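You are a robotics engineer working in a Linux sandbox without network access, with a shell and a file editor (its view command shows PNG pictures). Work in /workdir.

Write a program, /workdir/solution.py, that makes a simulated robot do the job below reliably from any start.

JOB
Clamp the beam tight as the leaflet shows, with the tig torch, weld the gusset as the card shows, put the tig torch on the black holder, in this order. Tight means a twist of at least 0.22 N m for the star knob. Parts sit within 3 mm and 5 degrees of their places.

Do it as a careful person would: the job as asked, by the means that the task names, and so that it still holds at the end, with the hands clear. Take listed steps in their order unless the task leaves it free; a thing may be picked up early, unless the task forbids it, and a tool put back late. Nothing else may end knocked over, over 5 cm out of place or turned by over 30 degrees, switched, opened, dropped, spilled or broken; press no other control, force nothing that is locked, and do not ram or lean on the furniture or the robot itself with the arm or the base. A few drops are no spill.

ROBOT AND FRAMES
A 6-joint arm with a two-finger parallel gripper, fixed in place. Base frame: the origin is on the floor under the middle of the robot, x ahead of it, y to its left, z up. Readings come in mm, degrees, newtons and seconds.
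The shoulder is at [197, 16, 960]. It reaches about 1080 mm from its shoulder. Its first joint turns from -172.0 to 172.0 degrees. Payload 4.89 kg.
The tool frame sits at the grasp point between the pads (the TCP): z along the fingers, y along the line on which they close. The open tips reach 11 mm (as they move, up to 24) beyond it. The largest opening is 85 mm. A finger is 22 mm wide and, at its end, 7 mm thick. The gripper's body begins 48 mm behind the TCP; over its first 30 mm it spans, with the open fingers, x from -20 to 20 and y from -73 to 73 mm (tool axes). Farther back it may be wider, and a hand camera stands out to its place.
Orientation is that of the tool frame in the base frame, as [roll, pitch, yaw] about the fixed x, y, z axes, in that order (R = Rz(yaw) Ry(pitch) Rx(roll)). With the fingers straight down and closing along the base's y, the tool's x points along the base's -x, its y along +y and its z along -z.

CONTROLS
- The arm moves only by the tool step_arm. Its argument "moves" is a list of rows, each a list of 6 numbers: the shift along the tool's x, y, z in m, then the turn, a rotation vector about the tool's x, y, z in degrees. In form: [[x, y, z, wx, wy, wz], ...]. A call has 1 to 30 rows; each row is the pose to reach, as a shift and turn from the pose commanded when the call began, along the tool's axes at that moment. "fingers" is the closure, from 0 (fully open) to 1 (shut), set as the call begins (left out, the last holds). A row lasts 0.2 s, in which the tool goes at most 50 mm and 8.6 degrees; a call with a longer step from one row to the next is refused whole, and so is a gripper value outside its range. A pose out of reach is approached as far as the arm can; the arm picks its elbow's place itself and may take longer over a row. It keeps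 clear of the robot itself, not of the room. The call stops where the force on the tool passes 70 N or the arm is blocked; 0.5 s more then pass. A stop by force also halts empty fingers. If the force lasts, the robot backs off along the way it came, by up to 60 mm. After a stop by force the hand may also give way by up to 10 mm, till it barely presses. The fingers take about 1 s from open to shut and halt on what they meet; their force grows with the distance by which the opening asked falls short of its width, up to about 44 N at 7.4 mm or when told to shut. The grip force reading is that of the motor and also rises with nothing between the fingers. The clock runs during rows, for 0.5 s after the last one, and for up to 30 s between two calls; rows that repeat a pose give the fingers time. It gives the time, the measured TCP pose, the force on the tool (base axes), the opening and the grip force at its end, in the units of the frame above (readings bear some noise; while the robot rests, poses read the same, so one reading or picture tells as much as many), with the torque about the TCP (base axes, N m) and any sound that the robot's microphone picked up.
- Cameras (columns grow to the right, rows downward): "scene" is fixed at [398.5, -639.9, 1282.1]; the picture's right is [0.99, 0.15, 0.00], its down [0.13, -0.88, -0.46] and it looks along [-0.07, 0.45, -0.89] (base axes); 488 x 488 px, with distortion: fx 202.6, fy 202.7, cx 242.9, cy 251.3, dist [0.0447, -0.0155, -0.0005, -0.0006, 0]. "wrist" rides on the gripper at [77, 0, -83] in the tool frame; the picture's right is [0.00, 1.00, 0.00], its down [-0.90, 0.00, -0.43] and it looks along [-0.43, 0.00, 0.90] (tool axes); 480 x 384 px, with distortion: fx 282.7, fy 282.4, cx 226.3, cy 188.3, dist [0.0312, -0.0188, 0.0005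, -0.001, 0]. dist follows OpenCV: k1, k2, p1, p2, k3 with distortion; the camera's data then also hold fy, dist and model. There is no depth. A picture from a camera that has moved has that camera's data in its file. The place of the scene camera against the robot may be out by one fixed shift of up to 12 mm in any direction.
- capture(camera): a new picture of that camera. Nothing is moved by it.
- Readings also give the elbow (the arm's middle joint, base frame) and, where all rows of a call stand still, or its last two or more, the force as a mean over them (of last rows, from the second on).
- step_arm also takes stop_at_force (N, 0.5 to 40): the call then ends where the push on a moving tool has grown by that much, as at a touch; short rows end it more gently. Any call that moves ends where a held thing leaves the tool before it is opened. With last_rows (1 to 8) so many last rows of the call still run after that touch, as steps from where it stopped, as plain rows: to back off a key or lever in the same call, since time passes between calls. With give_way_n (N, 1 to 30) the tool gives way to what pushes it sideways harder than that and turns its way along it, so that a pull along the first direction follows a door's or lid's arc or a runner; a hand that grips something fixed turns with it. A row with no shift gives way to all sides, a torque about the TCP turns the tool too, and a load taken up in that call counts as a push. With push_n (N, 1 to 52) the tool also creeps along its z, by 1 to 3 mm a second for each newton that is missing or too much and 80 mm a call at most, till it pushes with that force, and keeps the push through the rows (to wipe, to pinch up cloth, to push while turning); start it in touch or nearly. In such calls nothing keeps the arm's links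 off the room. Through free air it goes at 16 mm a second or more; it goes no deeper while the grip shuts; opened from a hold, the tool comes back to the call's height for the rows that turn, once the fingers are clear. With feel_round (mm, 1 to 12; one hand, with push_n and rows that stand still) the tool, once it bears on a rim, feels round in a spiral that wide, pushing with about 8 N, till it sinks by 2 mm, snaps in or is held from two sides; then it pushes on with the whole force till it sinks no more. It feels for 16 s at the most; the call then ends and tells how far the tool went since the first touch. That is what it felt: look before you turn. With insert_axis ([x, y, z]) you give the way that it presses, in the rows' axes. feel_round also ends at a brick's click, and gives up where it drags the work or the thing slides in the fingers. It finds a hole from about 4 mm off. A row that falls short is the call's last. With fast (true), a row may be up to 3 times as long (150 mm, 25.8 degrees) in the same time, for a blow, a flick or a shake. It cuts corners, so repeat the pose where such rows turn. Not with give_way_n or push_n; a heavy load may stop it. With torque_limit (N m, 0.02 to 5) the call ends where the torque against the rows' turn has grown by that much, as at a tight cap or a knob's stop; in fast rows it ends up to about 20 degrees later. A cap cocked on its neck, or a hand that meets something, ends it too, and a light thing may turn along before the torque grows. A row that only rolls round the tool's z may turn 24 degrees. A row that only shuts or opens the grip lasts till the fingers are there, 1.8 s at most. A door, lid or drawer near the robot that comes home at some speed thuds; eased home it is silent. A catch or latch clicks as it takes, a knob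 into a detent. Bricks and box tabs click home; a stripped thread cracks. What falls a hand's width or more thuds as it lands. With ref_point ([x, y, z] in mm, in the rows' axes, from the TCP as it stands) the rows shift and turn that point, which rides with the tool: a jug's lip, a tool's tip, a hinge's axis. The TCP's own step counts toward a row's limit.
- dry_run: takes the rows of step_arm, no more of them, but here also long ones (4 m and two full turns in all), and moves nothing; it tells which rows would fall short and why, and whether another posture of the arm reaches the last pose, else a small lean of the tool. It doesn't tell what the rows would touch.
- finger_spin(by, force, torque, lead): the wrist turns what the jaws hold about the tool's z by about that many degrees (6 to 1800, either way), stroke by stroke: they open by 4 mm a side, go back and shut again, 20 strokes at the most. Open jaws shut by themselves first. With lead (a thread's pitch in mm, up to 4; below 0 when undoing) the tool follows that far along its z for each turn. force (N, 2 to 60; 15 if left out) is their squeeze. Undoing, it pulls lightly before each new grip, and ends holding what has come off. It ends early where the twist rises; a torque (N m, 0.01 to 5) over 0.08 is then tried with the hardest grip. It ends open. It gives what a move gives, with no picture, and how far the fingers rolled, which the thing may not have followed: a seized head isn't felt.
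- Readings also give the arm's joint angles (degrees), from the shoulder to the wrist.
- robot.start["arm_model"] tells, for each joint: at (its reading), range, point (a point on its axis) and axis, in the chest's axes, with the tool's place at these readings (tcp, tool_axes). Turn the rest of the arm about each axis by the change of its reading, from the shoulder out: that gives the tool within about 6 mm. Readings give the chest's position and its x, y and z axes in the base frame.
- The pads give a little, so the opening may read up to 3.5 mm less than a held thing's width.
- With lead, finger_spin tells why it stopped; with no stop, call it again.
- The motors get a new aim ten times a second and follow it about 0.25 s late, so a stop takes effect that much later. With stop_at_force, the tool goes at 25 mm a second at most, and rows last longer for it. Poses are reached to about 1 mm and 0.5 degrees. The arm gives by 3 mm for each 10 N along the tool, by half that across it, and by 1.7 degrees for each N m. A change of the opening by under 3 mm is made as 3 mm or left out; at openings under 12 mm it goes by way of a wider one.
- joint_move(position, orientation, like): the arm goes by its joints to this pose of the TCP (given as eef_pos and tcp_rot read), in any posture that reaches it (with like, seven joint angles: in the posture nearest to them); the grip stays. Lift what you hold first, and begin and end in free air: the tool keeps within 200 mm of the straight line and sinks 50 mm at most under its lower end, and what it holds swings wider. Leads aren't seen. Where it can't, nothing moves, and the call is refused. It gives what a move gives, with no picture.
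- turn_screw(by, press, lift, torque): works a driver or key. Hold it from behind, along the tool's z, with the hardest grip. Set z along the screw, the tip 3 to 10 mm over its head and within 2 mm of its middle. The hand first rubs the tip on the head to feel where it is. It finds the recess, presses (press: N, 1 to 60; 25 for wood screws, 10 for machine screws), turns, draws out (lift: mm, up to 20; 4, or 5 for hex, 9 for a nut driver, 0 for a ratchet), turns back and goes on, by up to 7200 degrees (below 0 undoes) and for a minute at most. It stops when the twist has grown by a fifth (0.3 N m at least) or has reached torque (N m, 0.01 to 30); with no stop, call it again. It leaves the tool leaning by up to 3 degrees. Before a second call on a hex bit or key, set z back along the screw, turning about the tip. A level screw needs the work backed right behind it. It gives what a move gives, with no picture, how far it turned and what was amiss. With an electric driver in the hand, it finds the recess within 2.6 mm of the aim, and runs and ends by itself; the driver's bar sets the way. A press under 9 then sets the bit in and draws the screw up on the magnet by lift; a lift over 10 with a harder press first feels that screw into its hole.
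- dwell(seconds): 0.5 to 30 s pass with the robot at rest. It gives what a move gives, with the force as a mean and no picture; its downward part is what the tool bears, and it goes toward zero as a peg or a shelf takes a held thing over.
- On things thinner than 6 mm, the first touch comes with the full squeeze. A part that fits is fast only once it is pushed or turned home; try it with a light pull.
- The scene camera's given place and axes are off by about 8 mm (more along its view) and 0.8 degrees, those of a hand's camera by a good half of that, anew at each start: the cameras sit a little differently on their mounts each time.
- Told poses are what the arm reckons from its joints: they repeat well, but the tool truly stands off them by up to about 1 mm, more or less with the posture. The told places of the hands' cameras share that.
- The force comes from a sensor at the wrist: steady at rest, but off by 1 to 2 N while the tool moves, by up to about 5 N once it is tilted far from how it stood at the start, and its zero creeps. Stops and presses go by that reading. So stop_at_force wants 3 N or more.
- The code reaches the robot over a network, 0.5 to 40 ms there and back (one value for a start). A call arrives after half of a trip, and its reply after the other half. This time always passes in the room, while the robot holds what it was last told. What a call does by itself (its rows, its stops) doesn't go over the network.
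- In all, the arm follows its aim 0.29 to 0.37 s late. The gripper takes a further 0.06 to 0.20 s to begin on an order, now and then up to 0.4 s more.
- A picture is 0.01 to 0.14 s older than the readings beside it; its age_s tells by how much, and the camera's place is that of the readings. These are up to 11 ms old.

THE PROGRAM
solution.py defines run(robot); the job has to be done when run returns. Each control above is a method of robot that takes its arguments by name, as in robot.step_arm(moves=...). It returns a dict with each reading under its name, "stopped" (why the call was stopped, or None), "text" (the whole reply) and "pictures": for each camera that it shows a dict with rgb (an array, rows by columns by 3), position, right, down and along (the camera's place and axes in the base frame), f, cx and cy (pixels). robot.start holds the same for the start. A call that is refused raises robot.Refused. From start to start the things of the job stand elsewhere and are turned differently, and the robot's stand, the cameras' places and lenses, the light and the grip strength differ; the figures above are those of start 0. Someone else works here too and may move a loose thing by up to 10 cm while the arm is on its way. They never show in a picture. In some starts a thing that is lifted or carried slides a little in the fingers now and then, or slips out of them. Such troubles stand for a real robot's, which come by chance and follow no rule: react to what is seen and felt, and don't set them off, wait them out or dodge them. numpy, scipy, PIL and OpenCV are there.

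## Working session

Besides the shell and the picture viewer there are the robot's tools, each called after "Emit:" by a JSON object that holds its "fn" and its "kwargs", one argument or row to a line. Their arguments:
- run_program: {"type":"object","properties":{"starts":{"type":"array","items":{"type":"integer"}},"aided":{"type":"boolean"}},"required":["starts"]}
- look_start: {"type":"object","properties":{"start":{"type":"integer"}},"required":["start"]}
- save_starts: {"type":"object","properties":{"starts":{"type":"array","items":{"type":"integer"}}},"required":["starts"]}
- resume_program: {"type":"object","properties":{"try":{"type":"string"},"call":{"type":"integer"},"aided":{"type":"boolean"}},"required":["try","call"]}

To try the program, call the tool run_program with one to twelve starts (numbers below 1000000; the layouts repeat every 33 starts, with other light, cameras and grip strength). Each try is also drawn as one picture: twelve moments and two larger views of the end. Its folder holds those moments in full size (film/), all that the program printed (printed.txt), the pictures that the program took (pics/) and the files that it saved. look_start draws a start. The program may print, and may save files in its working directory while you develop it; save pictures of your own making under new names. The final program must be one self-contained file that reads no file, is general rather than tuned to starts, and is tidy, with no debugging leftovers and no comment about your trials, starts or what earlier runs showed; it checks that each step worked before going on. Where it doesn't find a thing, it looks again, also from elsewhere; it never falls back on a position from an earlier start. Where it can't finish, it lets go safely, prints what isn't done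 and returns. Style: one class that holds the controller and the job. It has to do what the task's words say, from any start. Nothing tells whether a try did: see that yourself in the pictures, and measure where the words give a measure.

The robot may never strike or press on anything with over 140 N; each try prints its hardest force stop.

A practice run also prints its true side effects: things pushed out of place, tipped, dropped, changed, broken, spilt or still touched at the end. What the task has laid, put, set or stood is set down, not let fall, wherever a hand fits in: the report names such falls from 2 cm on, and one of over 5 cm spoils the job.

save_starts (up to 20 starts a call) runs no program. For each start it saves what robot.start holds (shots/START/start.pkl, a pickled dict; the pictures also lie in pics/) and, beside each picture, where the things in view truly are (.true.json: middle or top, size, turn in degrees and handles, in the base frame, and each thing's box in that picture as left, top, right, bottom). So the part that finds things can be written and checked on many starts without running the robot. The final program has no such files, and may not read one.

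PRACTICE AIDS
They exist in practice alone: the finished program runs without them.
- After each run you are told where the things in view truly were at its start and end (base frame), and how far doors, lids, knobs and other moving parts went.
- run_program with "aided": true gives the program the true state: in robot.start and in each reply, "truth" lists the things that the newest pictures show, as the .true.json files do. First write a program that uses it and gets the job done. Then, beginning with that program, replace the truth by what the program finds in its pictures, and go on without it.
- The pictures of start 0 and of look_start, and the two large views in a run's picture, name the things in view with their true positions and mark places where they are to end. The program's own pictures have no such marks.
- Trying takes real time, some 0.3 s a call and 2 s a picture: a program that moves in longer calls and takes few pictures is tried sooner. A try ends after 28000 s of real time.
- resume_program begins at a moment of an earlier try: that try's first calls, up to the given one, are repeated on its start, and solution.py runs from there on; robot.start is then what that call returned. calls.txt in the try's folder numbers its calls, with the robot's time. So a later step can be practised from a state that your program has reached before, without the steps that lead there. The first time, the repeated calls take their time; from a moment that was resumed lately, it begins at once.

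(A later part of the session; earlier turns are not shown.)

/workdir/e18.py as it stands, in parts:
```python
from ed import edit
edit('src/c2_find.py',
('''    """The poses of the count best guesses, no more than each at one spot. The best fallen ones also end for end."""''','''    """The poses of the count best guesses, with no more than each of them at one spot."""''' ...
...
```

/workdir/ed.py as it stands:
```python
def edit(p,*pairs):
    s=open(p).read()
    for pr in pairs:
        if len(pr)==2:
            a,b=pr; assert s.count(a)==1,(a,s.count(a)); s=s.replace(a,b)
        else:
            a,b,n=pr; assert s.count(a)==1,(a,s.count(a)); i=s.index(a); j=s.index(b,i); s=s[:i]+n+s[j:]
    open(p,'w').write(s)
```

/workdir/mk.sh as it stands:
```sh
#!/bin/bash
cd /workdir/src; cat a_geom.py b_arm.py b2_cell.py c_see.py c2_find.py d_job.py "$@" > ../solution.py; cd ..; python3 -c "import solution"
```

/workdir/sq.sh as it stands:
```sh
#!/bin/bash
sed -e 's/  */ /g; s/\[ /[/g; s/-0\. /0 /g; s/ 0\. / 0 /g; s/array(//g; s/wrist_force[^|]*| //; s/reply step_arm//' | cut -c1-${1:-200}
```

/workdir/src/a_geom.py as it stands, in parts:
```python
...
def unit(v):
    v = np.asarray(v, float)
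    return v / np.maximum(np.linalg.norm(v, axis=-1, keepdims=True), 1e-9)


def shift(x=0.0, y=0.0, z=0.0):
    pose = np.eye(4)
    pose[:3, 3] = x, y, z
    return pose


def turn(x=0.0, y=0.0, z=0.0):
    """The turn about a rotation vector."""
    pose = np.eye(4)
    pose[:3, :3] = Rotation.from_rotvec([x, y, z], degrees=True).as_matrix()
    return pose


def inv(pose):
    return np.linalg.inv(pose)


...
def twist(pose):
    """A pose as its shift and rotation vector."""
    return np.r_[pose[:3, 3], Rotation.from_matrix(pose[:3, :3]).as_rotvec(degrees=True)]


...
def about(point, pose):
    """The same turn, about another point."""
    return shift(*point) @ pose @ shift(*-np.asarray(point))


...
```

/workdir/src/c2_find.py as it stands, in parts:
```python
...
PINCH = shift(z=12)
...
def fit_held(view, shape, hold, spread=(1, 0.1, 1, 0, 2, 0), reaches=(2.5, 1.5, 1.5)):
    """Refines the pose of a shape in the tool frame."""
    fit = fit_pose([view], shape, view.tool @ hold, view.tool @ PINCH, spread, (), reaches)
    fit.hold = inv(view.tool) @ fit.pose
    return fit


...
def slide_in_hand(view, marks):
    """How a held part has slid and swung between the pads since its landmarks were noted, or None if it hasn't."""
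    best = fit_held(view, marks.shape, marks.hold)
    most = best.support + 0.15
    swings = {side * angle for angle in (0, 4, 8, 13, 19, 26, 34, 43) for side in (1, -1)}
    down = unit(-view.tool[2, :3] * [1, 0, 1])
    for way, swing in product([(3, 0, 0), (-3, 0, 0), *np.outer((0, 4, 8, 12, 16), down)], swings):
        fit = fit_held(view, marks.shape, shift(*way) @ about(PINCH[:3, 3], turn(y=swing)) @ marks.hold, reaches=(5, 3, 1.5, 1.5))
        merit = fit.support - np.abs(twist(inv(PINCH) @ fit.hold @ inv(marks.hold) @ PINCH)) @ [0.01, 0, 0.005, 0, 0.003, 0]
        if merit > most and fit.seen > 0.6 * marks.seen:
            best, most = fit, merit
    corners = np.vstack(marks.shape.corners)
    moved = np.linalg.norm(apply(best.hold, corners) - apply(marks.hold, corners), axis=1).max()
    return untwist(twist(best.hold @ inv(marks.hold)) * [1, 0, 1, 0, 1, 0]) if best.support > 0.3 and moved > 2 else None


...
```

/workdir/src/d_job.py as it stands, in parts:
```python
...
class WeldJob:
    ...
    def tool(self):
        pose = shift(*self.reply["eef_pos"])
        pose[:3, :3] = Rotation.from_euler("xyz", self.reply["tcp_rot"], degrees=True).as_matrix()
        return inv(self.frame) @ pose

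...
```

View /workdir/v/a.png

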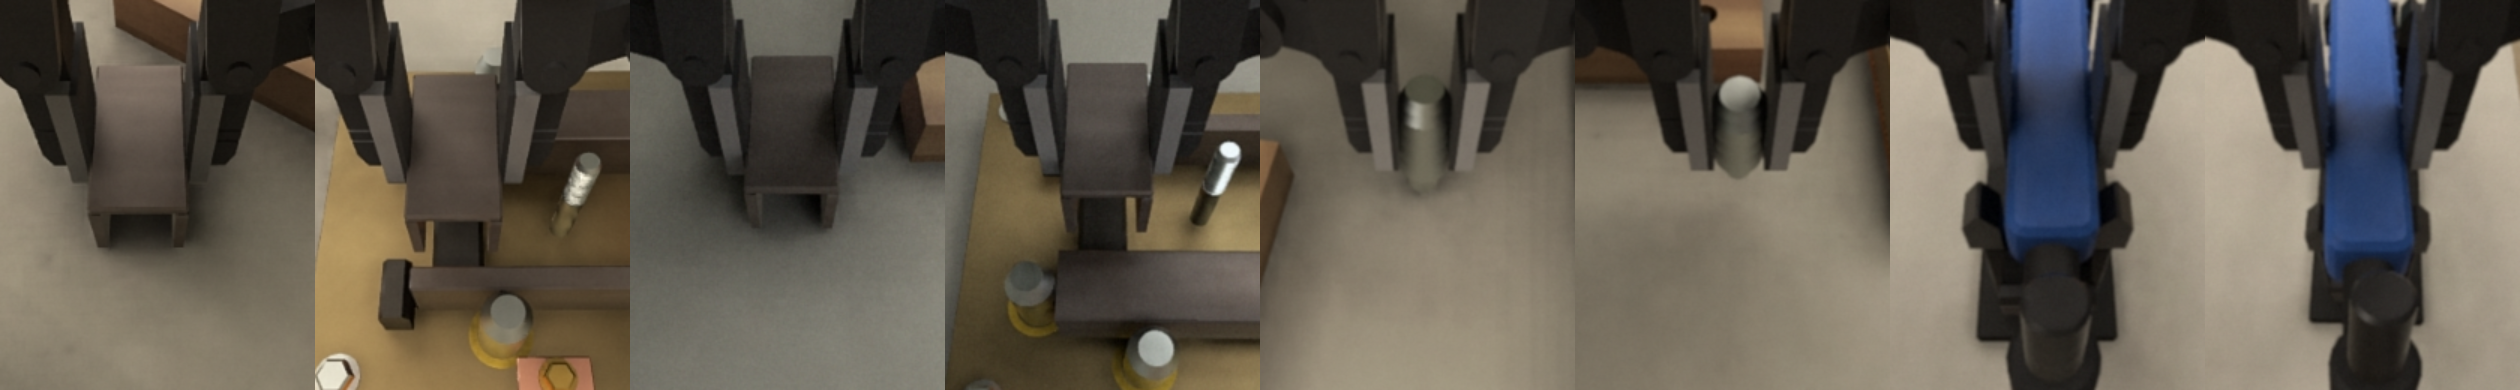

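```bash
cd /workdir && export OMP_NUM_THREADS=1 && cat > e19.py <<'E'
from ed import edit
edit('src/c2_find.py',
("    swings = {side","        if merit > most and",'''    down = unit(-view.tool[2, :3] * [1, 0, 1])
    across = np.cross(down, (0, 1, 0))
    swings = [side * angle for angle in (4, 8, 13, 19, 26, 34, 43) for side in (1, -1)]
    for way, swing in chain(product(np.outer(range(-16, 17, 2), down), [0]), product([3 * across, -3 * across], [0]),
                            product([3 * across, -3 * across, *np.outer((0, 4, 8, 12), down)], swings)):
        fit = fit_held(view, marks.shape, shift(*way) @ about(PINCH[:3, 3], turn(y=swing)) @ marks.hold, reaches=(5, 3, 1.5, 1.5))
        change = twist(inv(PINCH) @ fit.hold @ inv(marks.hold) @ PINCH)
        merit = fit.support - 0.003 * abs(change[:3] @ down) - 0.025 * abs(change[:3] @ across) - 0.03 * abs(change[4]) ** 0.5
'''))
E
python3 e19.py && ./mk.sh dev.py && (python3 t33.py runs/030_* runs/022_* runs/024_* > /tmp/a.txt 2>&1 & python3 t33.py runs/028_* runs/026_* > /tmp/b.txt 2>&1; wait; cat /tmp/a.txt /tmp/b.txt | grep -v "start145 5[5-9]" | ./sq.sh 150)
```

```text
030_start132 228 pin slide [1.5 11.2 -0.1] left [-2.4 0.2 2.8] 1 0
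030_start132 232 pin slide [3.7 1. -14.9] left [-0.8 0.2 0.9] 5 5
030_start132 428 pin slide None left [0. -1.2 3.1] 3 0
030_start132 536 strap slide [0 4.3 -0.4] left [1. -0.2 -0.3] 0 0
030_start134 95 pin slide [0.2 14.1 -0.7] left [-1. -0.2 0.1] 1 1
030_start134 100 pin slide [8.4 2.4 -24. ] left [-1.4 -0.4 -1.8] 8 4
030_start134 128 pin slide None left [0.3 -0.7 -0.4] 1 7
030_start134 133 pin slide None left [0.3 0.2 -0.7] 3 8
030_start142 334 pin slide None left [0.3 0.1 3.7] 7 0
030_start142 339 pin slide None left [0.7 0.1 3. ] 8 1
030_start142 344 pin slide None left [0.3 0.3 3.2] 8 1
030_start142 349 pin slide [-1.5 0.2 7.7] left [-1.7 0.6 2.9] 8 9
030_start142 354 pin slide None left [-2.1 0.7 3.4] 8 8
030_start145 498 tig torch slide [-0.5 0.2 3. ] left [0 0.7 1.9] 4 3
030_start145 540 tig torch slide None left [5. 1.6 10. ] 9 1
030_start145 545 tig torch slide [0.8 8. -4.2] left [14.4 0.8 2.2] 1 4
030_start156 242 pin slide None left [-1.8 -0.2 1.7] 12 0
030_start156 495 tig torch slide [-0.3 0 1.5] left [0.4 -0.9 0.6] 2 1
022_start31 221 pin slide None left [1.2 0.8 1.7] 8 0
024_start93 263 rib slide None left [0.9 -0.2 -0.2] 90 0
024_start93 317 rib slide None left [0.6 0 0. ] 91 0
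024_start93 331 rib slide None left [-0.6 -0.1 -0.5] 90 0
024_start93 385 rib slide None left [-0.9 -0.3 -0.9] 90 0
024_start93 399 rib slide None left [-1. -0.1 0.5] 90 0
024_start93 453 rib slide None left [-1.1 0 -0.4] 91 0
371 0.3176298327844419
028_start100 277 rib slide [0.7 2.4 0 ] left [-0.2 -0.8 1.3] 1 0
028_start103 523 tig torch slide [-1.1 3.9 4.7] left [-0.6 -0.4 -1. ] 5 4
028_start121 280 strap slide [-1.7 2.3 -0.5] left [-1.3 0.4 -1.5] 0 1
028_start125 362 tig torch slide [-1.1 -0.1 5.3] left [-3. 0.9 4.5] 3 2
028_start127 151 pin slide [1.3 14.7 1.8] left [-5.5 0.5 0.7] 12 2
028_start127 205 pin slide [0.3 -15.7 -0.3] left [-3.1 -1.2 0.2] 10 2
028_start129 370 gusset slide None left [1.2 1.1 3.1] 0 0
028_start129 431 strap slide [1.3 1.7 -0.5] left [0.7 -0.7 0.2] 0 0
028_start130 249 rib slide [-0.8 3.5 0 ] left [1.9 -1.4 0 ] 1 0
028_start130 264 rib slide [-0.9 3.1 0.8] left [-0.4 -0.3 -0.7] 1 1
028_start130 345 gusset slide [-0.3 1.6 0.9] left [-1.3 -1.2 -0.1] 2 1
028_start131 261 strap slide [-8.1 2.5 26.8] left [-0.7 -0.1 1.5] 26 27
026_start107 278 strap slide [0. 1.8 0.9] left [-0.5 -0.6 0.5] 0 1
026_start112 260 rib slide [0.4 2.3 0 ] left [0 -0.6 0.3] 1 0
026_start112 275 rib slide [0 4. -1.2] left [1. -0.2 -1.3] 1 1
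026_start113 215 rib slide [-0.3 2. 0.5] left [1.1 -0.3 -0.7] 0 1
026_start118 261 rib slide [-0.4 3.6 -0.7] left [0.7 -0.6 -0.7] 0 1
026_start118 276 gusset slide [-0.2 1.9 0.8] left [-0.5 0.5 2.1] 0 1
026_start119 225 rib slide [-0.2 4. 0.2] left [0.1 -0.6 -0.3] 0 0
361 0.32043007866497514
```

```bash
cd /workdir && ls && wc -l src/*.py && cat tp.py && cat mk.sh
```

```text
base.py
cal.pkl
cal0.py
camu.py
cd.py
ch.sh
dd.sh
dump.py
dump2.py
e1.py
e10.py
e11.py
e12.py
e13.py
e14.py
e15.py
e16.py
e17.py
e18.py
e19.py
e2.py
e3.py
e4.py
e5.py
e6.py
e7.py
e8.py
e9.py
ed.py
h1.py
h2.py
h3.py
h4.py
h5.py
h6.py
h7.py
h8.py
he1.npy
ik0.py
lay.py
lg.py
lv.py
m1.py
m2.py
mk.sh
mont.py
off.py
par.sh
pics
rep.sh
res.py
rot.py
runs
shots
show.sh
solution.py
sq.sh
src
src_bak1
src_bak2
src_bak3
src_bak4
st.py
start0
t10.py
t11.py
t12.py
t13.py
t14.py
t15.py
t16.py
t2.py
t3.py
t30.py
t31.py
t32.py
t33.py
t34.py
t35.py
t36.py
t37.py
t38.py
t39.py
t4.py
t40.py
t41.py
t42.py
t43.py
t44.py
t45.py
t5.py
t6.py
t7.py
t8.py
t9.py
t_cal.py
t_ik.py
tb.py
tf.py
tp.py
tp2.py
tp3.py
v
views.py
w1.py
w10.py
w11.py
w12.py
w13.py
w14.py
w15.py
w16.py
w2.py
w3.py
w4.py
w5.py
w6.py
w7.py
w8.py
w9.py
   223 src/a_geom.py
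   216 src/b2_cell.py
   105 src/b_arm.py
   286 src/c2_find.py
   199 src/c_see.py
   821 src/d_job.py
   109 src/d_job0.py
   242 src/d_job1.py
   103 src/dev.py
    29 src/explore1.py
    13 src/run1.py
    23 src/run2.py
    30 src/run3.py
    22 src/run4.py
    58 src/run5.py
    29 src/x1.py
    17 src/x2.py
    18 src/x3.py
    55 src/x4.py
     2 src/x5.py
     4 src/z_main.py
  2604 total
from lg import *
import time,os
NAMES={'locating pin':(PINS,22.5,0),'short square tube':(TUBES,12.5,90),'flat bar':(BARS,12.5,90),'channel rib':(RIBS,12.5,0),'gusset':(GUSSETS,13,90),'clamp strap':(STRAPS,6,0),'star knob':(KNOBS,12.5,0)}
K={k.name:k for k in KIT}
def make(s):
    O,a,R,T=layout(s); F=flat(*O,758,np.degrees(a))
    j=WeldJob(Record(start=dict(eef_pos=[0,0,0],tcp_rot=[180,0,0]))); j.frame=F; j.aim=hand(0,0,150,0); j.fixed=FIXTURES+[placed(LEAFLET,shift(188,355,BENCH))]
    j.loose=[thing(TORCHES,TORCH_HOME)]
    f=[f'v/found{x}.pkl' for x in (s,s+33) if os.path.exists(f'v/found{x}.pkl')]
    if f: j.loose+=[thing(K[n],p) for n,p in pickle.load(open(f[0],'rb'))]
    else:
        for t in T:
            if t['name'] in NAMES:
                k,h,b=NAMES[t['name']]; p=apply(inv(F),t['centre']); th=thing(k,flat(*(p-[0,0,h]),t['yaw']-np.degrees(a)+b))
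                if not any(np.linalg.norm(u.pose[:3,3]-th.pose[:3,3])<4 for u in j.loose): j.loose.append(th)
    return j
def lean(t): return f'{tilt(t):.0f}'
def sim(s):
    j=make(s); o=[]; t0=time.time(); miss=[k.name for k in j.missing()]
    for k in KIT+(TORCHES,):
        for place in sorted(k.places,key=lambda p:-np.linalg.norm((j.frame@p)[:2,3]-SHOULDER[:2])):
            if not any(t.kind is k for t in j.loose): continue
            for _ in range(5):
                t1=time.time(); p=j.next_move(k,place)
                if p is None:
                    o.append(f'FAIL {k.name} {[middle_of(t).round() for t in j.loose if t.kind is k]}'); j.forget([t for t in j.loose if t.kind is k][0]); j.seated.append(thing(k,place)); break
                dt=time.time()-t1
                if p.grip is None:
                    o.append(f'PUSH {p.part.kind.name}{middle_of(p.part)[:2].round()} by {(p.place-p.part.pose)[:2,3].round()} l{lean(p.start)} c{p.cost:.1f} {dt:.0f}s'); j.forget(p.part); j.loose.append(thing(p.part.kind,p.place)); continue
                j.opening=min(j.opening,p.opening); r1=j.route(shift(z=HOVER)@p.grip.tool); j.opening=p.grip.width
                j.forget(p.part); j.load=Record(kind=p.part.kind,hold=p.grip.hold); j.aim=shift(z=32)@p.grip.tool
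                r2=j.route(j.over(p.place,k.entry+12)); j.opening=p.release
                if r1 is None or r2 is None: o.append(f'NOROUTE {k.name} {r1 is None} {r2 is None}')
                j.aim=shift(z=HOVER)@p.place@inv(p.grip.hold); j.load=None; j.forget(p.part)
                if p.parking or p.cost>1.5 or dt>5: o.append(f'{"PARK " if p.parking else ""}{p.part.kind.name}{middle_of(p.part)[:2].round()} c{p.cost:.1f} l{lean(p.grip.tool)}/{lean(j.aim)} sk{p.grip.skew} gap{(p.opening-p.grip.width)/2:.1f} {dt:.0f}s')
                (j.loose if p.parking else j.seated).append(thing(p.part.kind,p.place))
                if not p.parking and p.part.kind is k: break
    print(s,f'{time.time()-t0:.0f}s',miss or '',' | '.join(o),flush=True)
if __name__=='__main__':
    for s in map(int,sys.argv[1:]): sim(s)
#!/bin/bash
cd /workdir/src; cat a_geom.py b_arm.py b2_cell.py c_see.py c2_find.py d_job.py "$@" > ../solution.py; cd ..; python3 -c "import solution"
```

```bash
cd /workdir && cat src/a_geom.py src/b_arm.py
```

```text
"""Builds the short beam in its jig as the leaflet shows, welds the gusset and puts the torch back.

Lengths are in mm, angles in degrees, poses are 4x4 matrices. The jig frame has its origin in the
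middle of the plate's top, x across the plate away from the robot, y along it and z up.
"""
from functools import lru_cache
from itertools import chain, combinations, islice, permutations, product
from types import SimpleNamespace as Record

import cv2
import numpy as np
from scipy import ndimage
from scipy.optimize import least_squares
from scipy.spatial.transform import Rotation

# ---------------------------------------------------------------------------------------- poses

UP = np.array([0.0, 0.0, 1.0])


def unit(v):
    v = np.asarray(v, float)
    return v / np.maximum(np.linalg.norm(v, axis=-1, keepdims=True), 1e-9)


def shift(x=0.0, y=0.0, z=0.0):
    pose = np.eye(4)
    pose[:3, 3] = x, y, z
    return pose


def turn(x=0.0, y=0.0, z=0.0):
    """The turn about a rotation vector."""
    pose = np.eye(4)
    pose[:3, :3] = Rotation.from_rotvec([x, y, z], degrees=True).as_matrix()
    return pose


def inv(pose):
    return np.linalg.inv(pose)


def apply(pose, points):
    return np.asarray(points, float) @ pose[:3, :3].T + pose[:3, 3]


def twist(pose):
    """A pose as its shift and rotation vector."""
    return np.r_[pose[:3, 3], Rotation.from_matrix(pose[:3, :3]).as_rotvec(degrees=True)]


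def untwist(six):
    return shift(*six[:3]) @ turn(*six[3:])


def yaw_of(pose):
    return np.degrees(np.arctan2(pose[1, 0], pose[0, 0]))


def wrap(angle, period=360.0):
    return (angle + period / 2) % period - period / 2


def apart(first, second):
    """The distance and the angle between two poses."""
    return np.linalg.norm(twist(inv(first) @ second).reshape(2, 3), axis=1)


def tilt(pose):
    """How far a pose's z axis is from the vertical."""
    return np.degrees(np.arccos(min(abs(pose[2, 2]), 1.0)))


def fallen(pose):
    return pose[2, 2] < 0.985


def withdrawn(tool, distance):
    """A tool pose drawn up by a distance, along its pads."""
    return shift(*distance * unit(UP - tool[2, 1] * tool[:3, 1])) @ tool


def about(point, pose):
    """The same turn, about another point."""
    return shift(*point) @ pose @ shift(*-np.asarray(point))


def aligning(source, goal):
    """The least turn that takes one direction to another."""
    axis = np.cross(source, goal)
    return turn(*unit(axis) * np.degrees(np.arctan2(np.linalg.norm(axis), np.dot(source, goal))))


def line(start, goal, step):
    """The poses on the straight way from one pose to another, at most step mm and 6 degrees apart."""
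    way = twist(inv(start) @ goal)
    count = int(max(apart(start, goal) / (step, 6))) + 1
    return [start @ untwist(way * (k + 1) / count) for k in range(count)]


def mean_pose(poses):
    return poses[0] @ untwist(np.mean([twist(inv(poses[0]) @ p) for p in poses], 0))


def flat(x, y, z, yaw=0.0):
    return shift(x, y, z) @ turn(z=yaw)


def hand(x, y, z, heading=0.0, lean=0.0):
    """A tool pose, fingers down. The camera looks toward heading; lean swings its view down."""
    return flat(x, y, z, heading) @ turn(y=180 + lean)


# --------------------------------------------------------------------------------------- shapes
# A shape is a set of convex solids (as planes) with sample points on their edges. Each sample
# holds: point, tangent, the normals of the two faces that meet there, and whether it is smooth.


def shape_of(samples, solids, corners):
    bounds = np.reshape([(c.min(0), c.max(0)) for c in corners], (-1, 2, 3))
    return Record(samples=samples, solids=solids, corners=corners, bounds=bounds)


def edge(a, b, n1, n2, smooth=0.0, step=2.5):
    a, b = np.asarray(a, float), np.asarray(b, float)
    count = max(1, int(round(np.linalg.norm(b - a) / step)))
    points = a + (np.arange(count)[:, None] + 0.5) / count * (b - a)
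    return np.c_[points, np.tile(np.r_[unit(b - a), n1, n2, smooth], (count, 1))]


def loft(rings, smooth=False, step=2.5):
    """The convex solid through a stack of (outline, z); the outlines run counterclockwise."""
    rings = [np.c_[np.asarray(outline, float), np.full(len(outline), z)] for outline, z in rings]
    count = len(rings[0])
    sides = [unit(np.cross(np.roll(lo, -1, 0) - lo, hi - lo)) for lo, hi in zip(rings, rings[1:])]
    faces = [np.tile([0, 0, -1.0], (count, 1)), *sides, np.tile([0, 0, 1.0], (count, 1))]
    samples = []
    for k, ring in enumerate(rings):
        for i in range(count):
            samples.append(edge(ring[i], ring[(i + 1) % count], faces[k][i], faces[k + 1][i], 0, step))
            if k < len(sides):
                samples.append(edge(ring[i], rings[k + 1][i], sides[k][i - 1], sides[k][i], smooth, step))
    planes = [np.c_[n, (n * ring).sum(1)] for n, ring in zip(sides, rings)]
    planes.append([[0, 0, -1, -rings[0][0, 2]], [0, 0, 1, rings[-1][0, 2]]])
    return shape_of(np.vstack(samples), [np.vstack(planes)], [np.vstack(rings)])


def oblong(x0, x1, y0, y1):
    return [(x0, y0), (x1, y0), (x1, y1), (x0, y1)]


def circle(radius, count=24, x=0.0, y=0.0):
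    angles = np.arange(count) * 2 * np.pi / count
    return np.c_[x + radius * np.cos(angles), y + radius * np.sin(angles)]


def box(x0, x1, y0, y1, z0, z1, step=2.5):
    outline = oblong(x0, x1, y0, y1)
    return loft([(outline, z0), (outline, z1)], step=step)


def lathe(profile, x=0.0, y=0.0):
    """A convex solid of revolution from (radius, z) pairs."""
    return loft([(circle(radius, 24, x, y), z) for radius, z in profile], smooth=True)


def rounded_box(x, y, z, radius):
    """A box that reaches x, y and z to either side, with all its edges rounded."""
    arc = circle(radius, 12)[:4]
    rings = [([(i * (x - radius + size * a / radius), j * (y - radius + size * b / radius))
               for i, j in ((1, 1), (-1, 1), (-1, -1), (1, -1)) for a, b in arc[::i * j]], side * (z - radius + height))
             for side in (-1, 1) for size, height in np.maximum(arc, (0.3, 0))[::side]]
    return loft(rings)


def outlined(shape):
    """The shape with no edges but its outline."""
    return shape_of(np.c_[shape.samples[:, :12], np.ones(len(shape.samples))], shape.solids, shape.corners)


def cable(radius, *points):
    """A chain of square rods through the points."""
    return join(*(placed(box(-radius, radius, -radius, radius, -2, np.linalg.norm(way) + 2, 99), shift(*a) @ aligning(UP, unit(way)))
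                  for a, way in zip(points, np.diff(points, axis=0))))


def marking(outline, z):
    """An outline on a level face: a painted ring or the mouth of a hole."""
    ring = np.c_[np.asarray(outline, float), np.full(len(outline), z)]
    samples = [edge(a, b, (0, 0, 1), (0, 0, -1)) for a, b in zip(ring, np.roll(ring, -1, 0))]
    return shape_of(np.vstack(samples), [], [])


def filled(surface, *pieces):
    """A shape with the edges of a surface that isn't convex, and convex pieces as its body."""
    body = join(*pieces)
    return shape_of(surface.samples, body.solids, body.corners)


def join(*shapes):
    return shape_of(np.vstack([s.samples for s in shapes]), [p for s in shapes for p in s.solids],
                    [c for s in shapes for c in s.corners])


def placed(shape, pose):
    s, rot = shape.samples, pose[:3, :3]
    samples = np.c_[apply(pose, s[:, :3]), s[:, 3:6] @ rot.T, s[:, 6:9] @ rot.T, s[:, 9:12] @ rot.T, s[:, 12]]
    solids = [np.c_[p[:, :3] @ rot.T, p[:, 3] + p[:, :3] @ rot.T @ pose[:3, 3]] for p in shape.solids]
    return shape_of(samples, solids, [apply(pose, c) for c in shape.corners])


def hidden(points, eye, solids, grow=-0.3):
    """Which points have one of the solids between them and the eye."""
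    rays = eye - points
    out = np.zeros(len(points), bool)
    for planes in solids:
        slope = rays @ planes[:, :3].T
        slope[np.abs(slope) < 1e-9] = 1e-9
        reach = (planes[:, 3] + grow - points @ planes[:, :3].T) / slope
        enter = np.where(slope < 0, reach, 0).max(1)
        leave = np.where(slope > 0, reach, 1).min(1)
        out |= np.maximum(enter, 0) < leave
    return out


# ------------------------------------------------------------------------------------ the robot

SHOULDER = np.array([60.0, 0.0, 960.0])
UPPER_ARM, FOREARM, SIDE_STEP, WRIST_STEP, TOOL_LENGTH = 425.0, 392.0, 134.0, 100.0, 242.0
JOINT_LOW = np.array([-165.0, -90.0, 10.0, -60.0, 20.0, -171.0])
JOINT_HIGH = np.array([165.0, 108.0, 160.0, 218.0, 143.0, 171.0])
LEAST_PAN = -105.0
ARM_RADIUS, FULL_OPENING = 61.0, 85.0


def joints_for(tool):
    """The elbow-up joint angles for a tool pose in the base frame, or None if out of reach."""
    x_axis, z_axis = tool[:3, 0], tool[:3, 2]
    wrist = tool[:3, 3] - TOOL_LENGTH * z_axis - SHOULDER
    radius = np.hypot(wrist[0], wrist[1])
    if radius < 2 * SIDE_STEP:
        return None
    pan = np.arctan2(wrist[1], wrist[0]) - np.arcsin(SIDE_STEP / radius)
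    out, side = np.array([np.cos(pan), np.sin(pan), 0]), np.array([-np.sin(pan), np.cos(pan), 0])
    step = unit(np.cross(z_axis, side))
    inner = wrist - WRIST_STEP * step
    cosine = ((inner @ out) ** 2 + inner[2] ** 2 - UPPER_ARM ** 2 - FOREARM ** 2) / (2 * UPPER_ARM * FOREARM)
    if abs(cosine) > 1:
        return None
    elbow = np.arccos(cosine)
    lift = np.arctan2(inner @ out, inner[2]) - np.arctan2(FOREARM * np.sin(elbow), UPPER_ARM + FOREARM * cosine)
    pitch = lift + elbow + np.arctan2(step[2], step @ out)
    roll = np.arctan2(-x_axis @ np.cross(z_axis, step), -x_axis @ step)
    q = np.degrees([pan, lift, elbow, pitch, np.arccos(z_axis @ side), roll])
    return q if np.all((q > JOINT_LOW) & (q < JOINT_HIGH)) else None


def posture(q):
    """The tool pose at these joint angles, and the middles of balls that wrap forearm and wrist."""
    elbow = shift(*SHOULDER) @ turn(z=q[0]) @ turn(y=q[1]) @ shift(z=UPPER_ARM) @ turn(y=q[2])
    wrist = elbow @ shift(z=FOREARM) @ turn(y=-q[3]) @ shift(y=SIDE_STEP)
    flange = wrist @ shift(x=WRIST_STEP) @ turn(x=90 - q[4]) @ turn(y=180) @ turn(z=q[5])
    centres = np.vstack([apply(elbow, [(0, 7, z) for z in np.linspace(0, FOREARM, 8)]),
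                         apply(wrist, [(0, -90, 0), (0, -45, 0), (-20, 0, 0), (50, 0, 0)]),
                         apply(flange, [(0, 0, -20), (0, 0, 30), (0, 0, 70)])])
    return flange @ shift(z=TOOL_LENGTH), centres


def tip_depth(opening):
    """How far the fingertips reach beyond the TCP: they swing on links 57 mm long."""
    return np.sqrt(57.1 ** 2 - (opening / 2 - 5.2) ** 2) - 32.8


def hand_blocks(opening):
    """The hand as boxes (x0, x1, y0, y1, z0, z1) in the tool frame, pads first."""
    y, tip = opening / 2, tip_depth(opening)
    finger = [(-11, 11, y, y + 7.5, tip - 38, tip),
              (-9, 9, y + 7.5, y + 10, tip - 38, tip - 4),
              (-9, 9, y + 10, y + 14, tip - 38, tip - 11),
              (-16, 16, y, y + 35, tip - 62, tip - 38)]
    fingers = [b for x0, x1, y0, y1, z0, z1 in finger
               for b in ((x0, x1, y0, y1, z0, z1), (x0, x1, -y1, -y0, z0, z1))]
    span = min(75, y + 58)
    return fingers + [(-20, 20, -span, span, -100, min(-45, tip - 56)), (-39, 39, -39, 39, -175, -104),
                      (-59, -30, -21, 21, -126, -86), (39, 63, -10, 10, -130, -104),
                      (61, 101, -22, 22, -120, -80)]


def skin(block, step):
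    """Points all over the faces of a box."""
    axes = [np.linspace(lo, hi, max(2, int(np.ceil((hi - lo) / step)) + 1))
            for lo, hi in zip(block[::2], block[1::2])]
    points = np.stack(np.meshgrid(*axes), -1).reshape(-1, 3)
    return points[((points == block[::2]) | (points == block[1::2])).any(1)]


@lru_cache(maxsize=None)
def hand_points(opening):
    blocks = hand_blocks(opening)
    return np.vstack([skin(b, 5.5) for b in blocks[:6]] + [skin(b, 12) for b in blocks[6:]])


def solids_near(shapes, low, high):
    """The planes, corners and bounds of those solids of the shapes that reach into a box."""
    return [(shape.solids[k], shape.corners[k], shape.bounds[k]) for shape in shapes
            for k in np.flatnonzero(((shape.bounds[:, 0] < high) & (shape.bounds[:, 1] > low)).all(1))]


def clearance(points, shapes, radius=0.0):
    """The least distance, up to 30 mm, from balls round these points to the shapes."""
    least, columns = 30.0, points.T.copy()
    low, high = columns.min(1, initial=np.inf), columns.max(1, initial=-np.inf)
    for planes, _, (lo, hi) in solids_near(shapes, low - radius - least, high + radius + least):
        gap = np.maximum(lo[:, None] - columns, columns - hi[:, None]).max(0)
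        near = gap < least + radius
        if near.any():
            least = min(least, np.maximum((planes[:, :3] @ columns[:, near] - planes[:, 3:]).max(0), gap[near]).min() - radius)
    return least


def hand_clearance(tool, opening, shapes):
    """The least distance from the hand to the shapes."""
    points = apply(tool, hand_points(round(opening)))
    corners = [c for _, c, _ in solids_near(shapes, points.min(0) - 30, points.max(0) + 30)]
    corners = apply(inv(tool), np.vstack(corners + [np.zeros((0, 3))])).T.copy()
    blocks = np.array(hand_blocks(opening))[..., None]
    poke = np.maximum(blocks[:, ::2] - corners, corners - blocks[:, 1::2]).max(1).min(initial=30)
    return min(poke, clearance(points, shapes))
```

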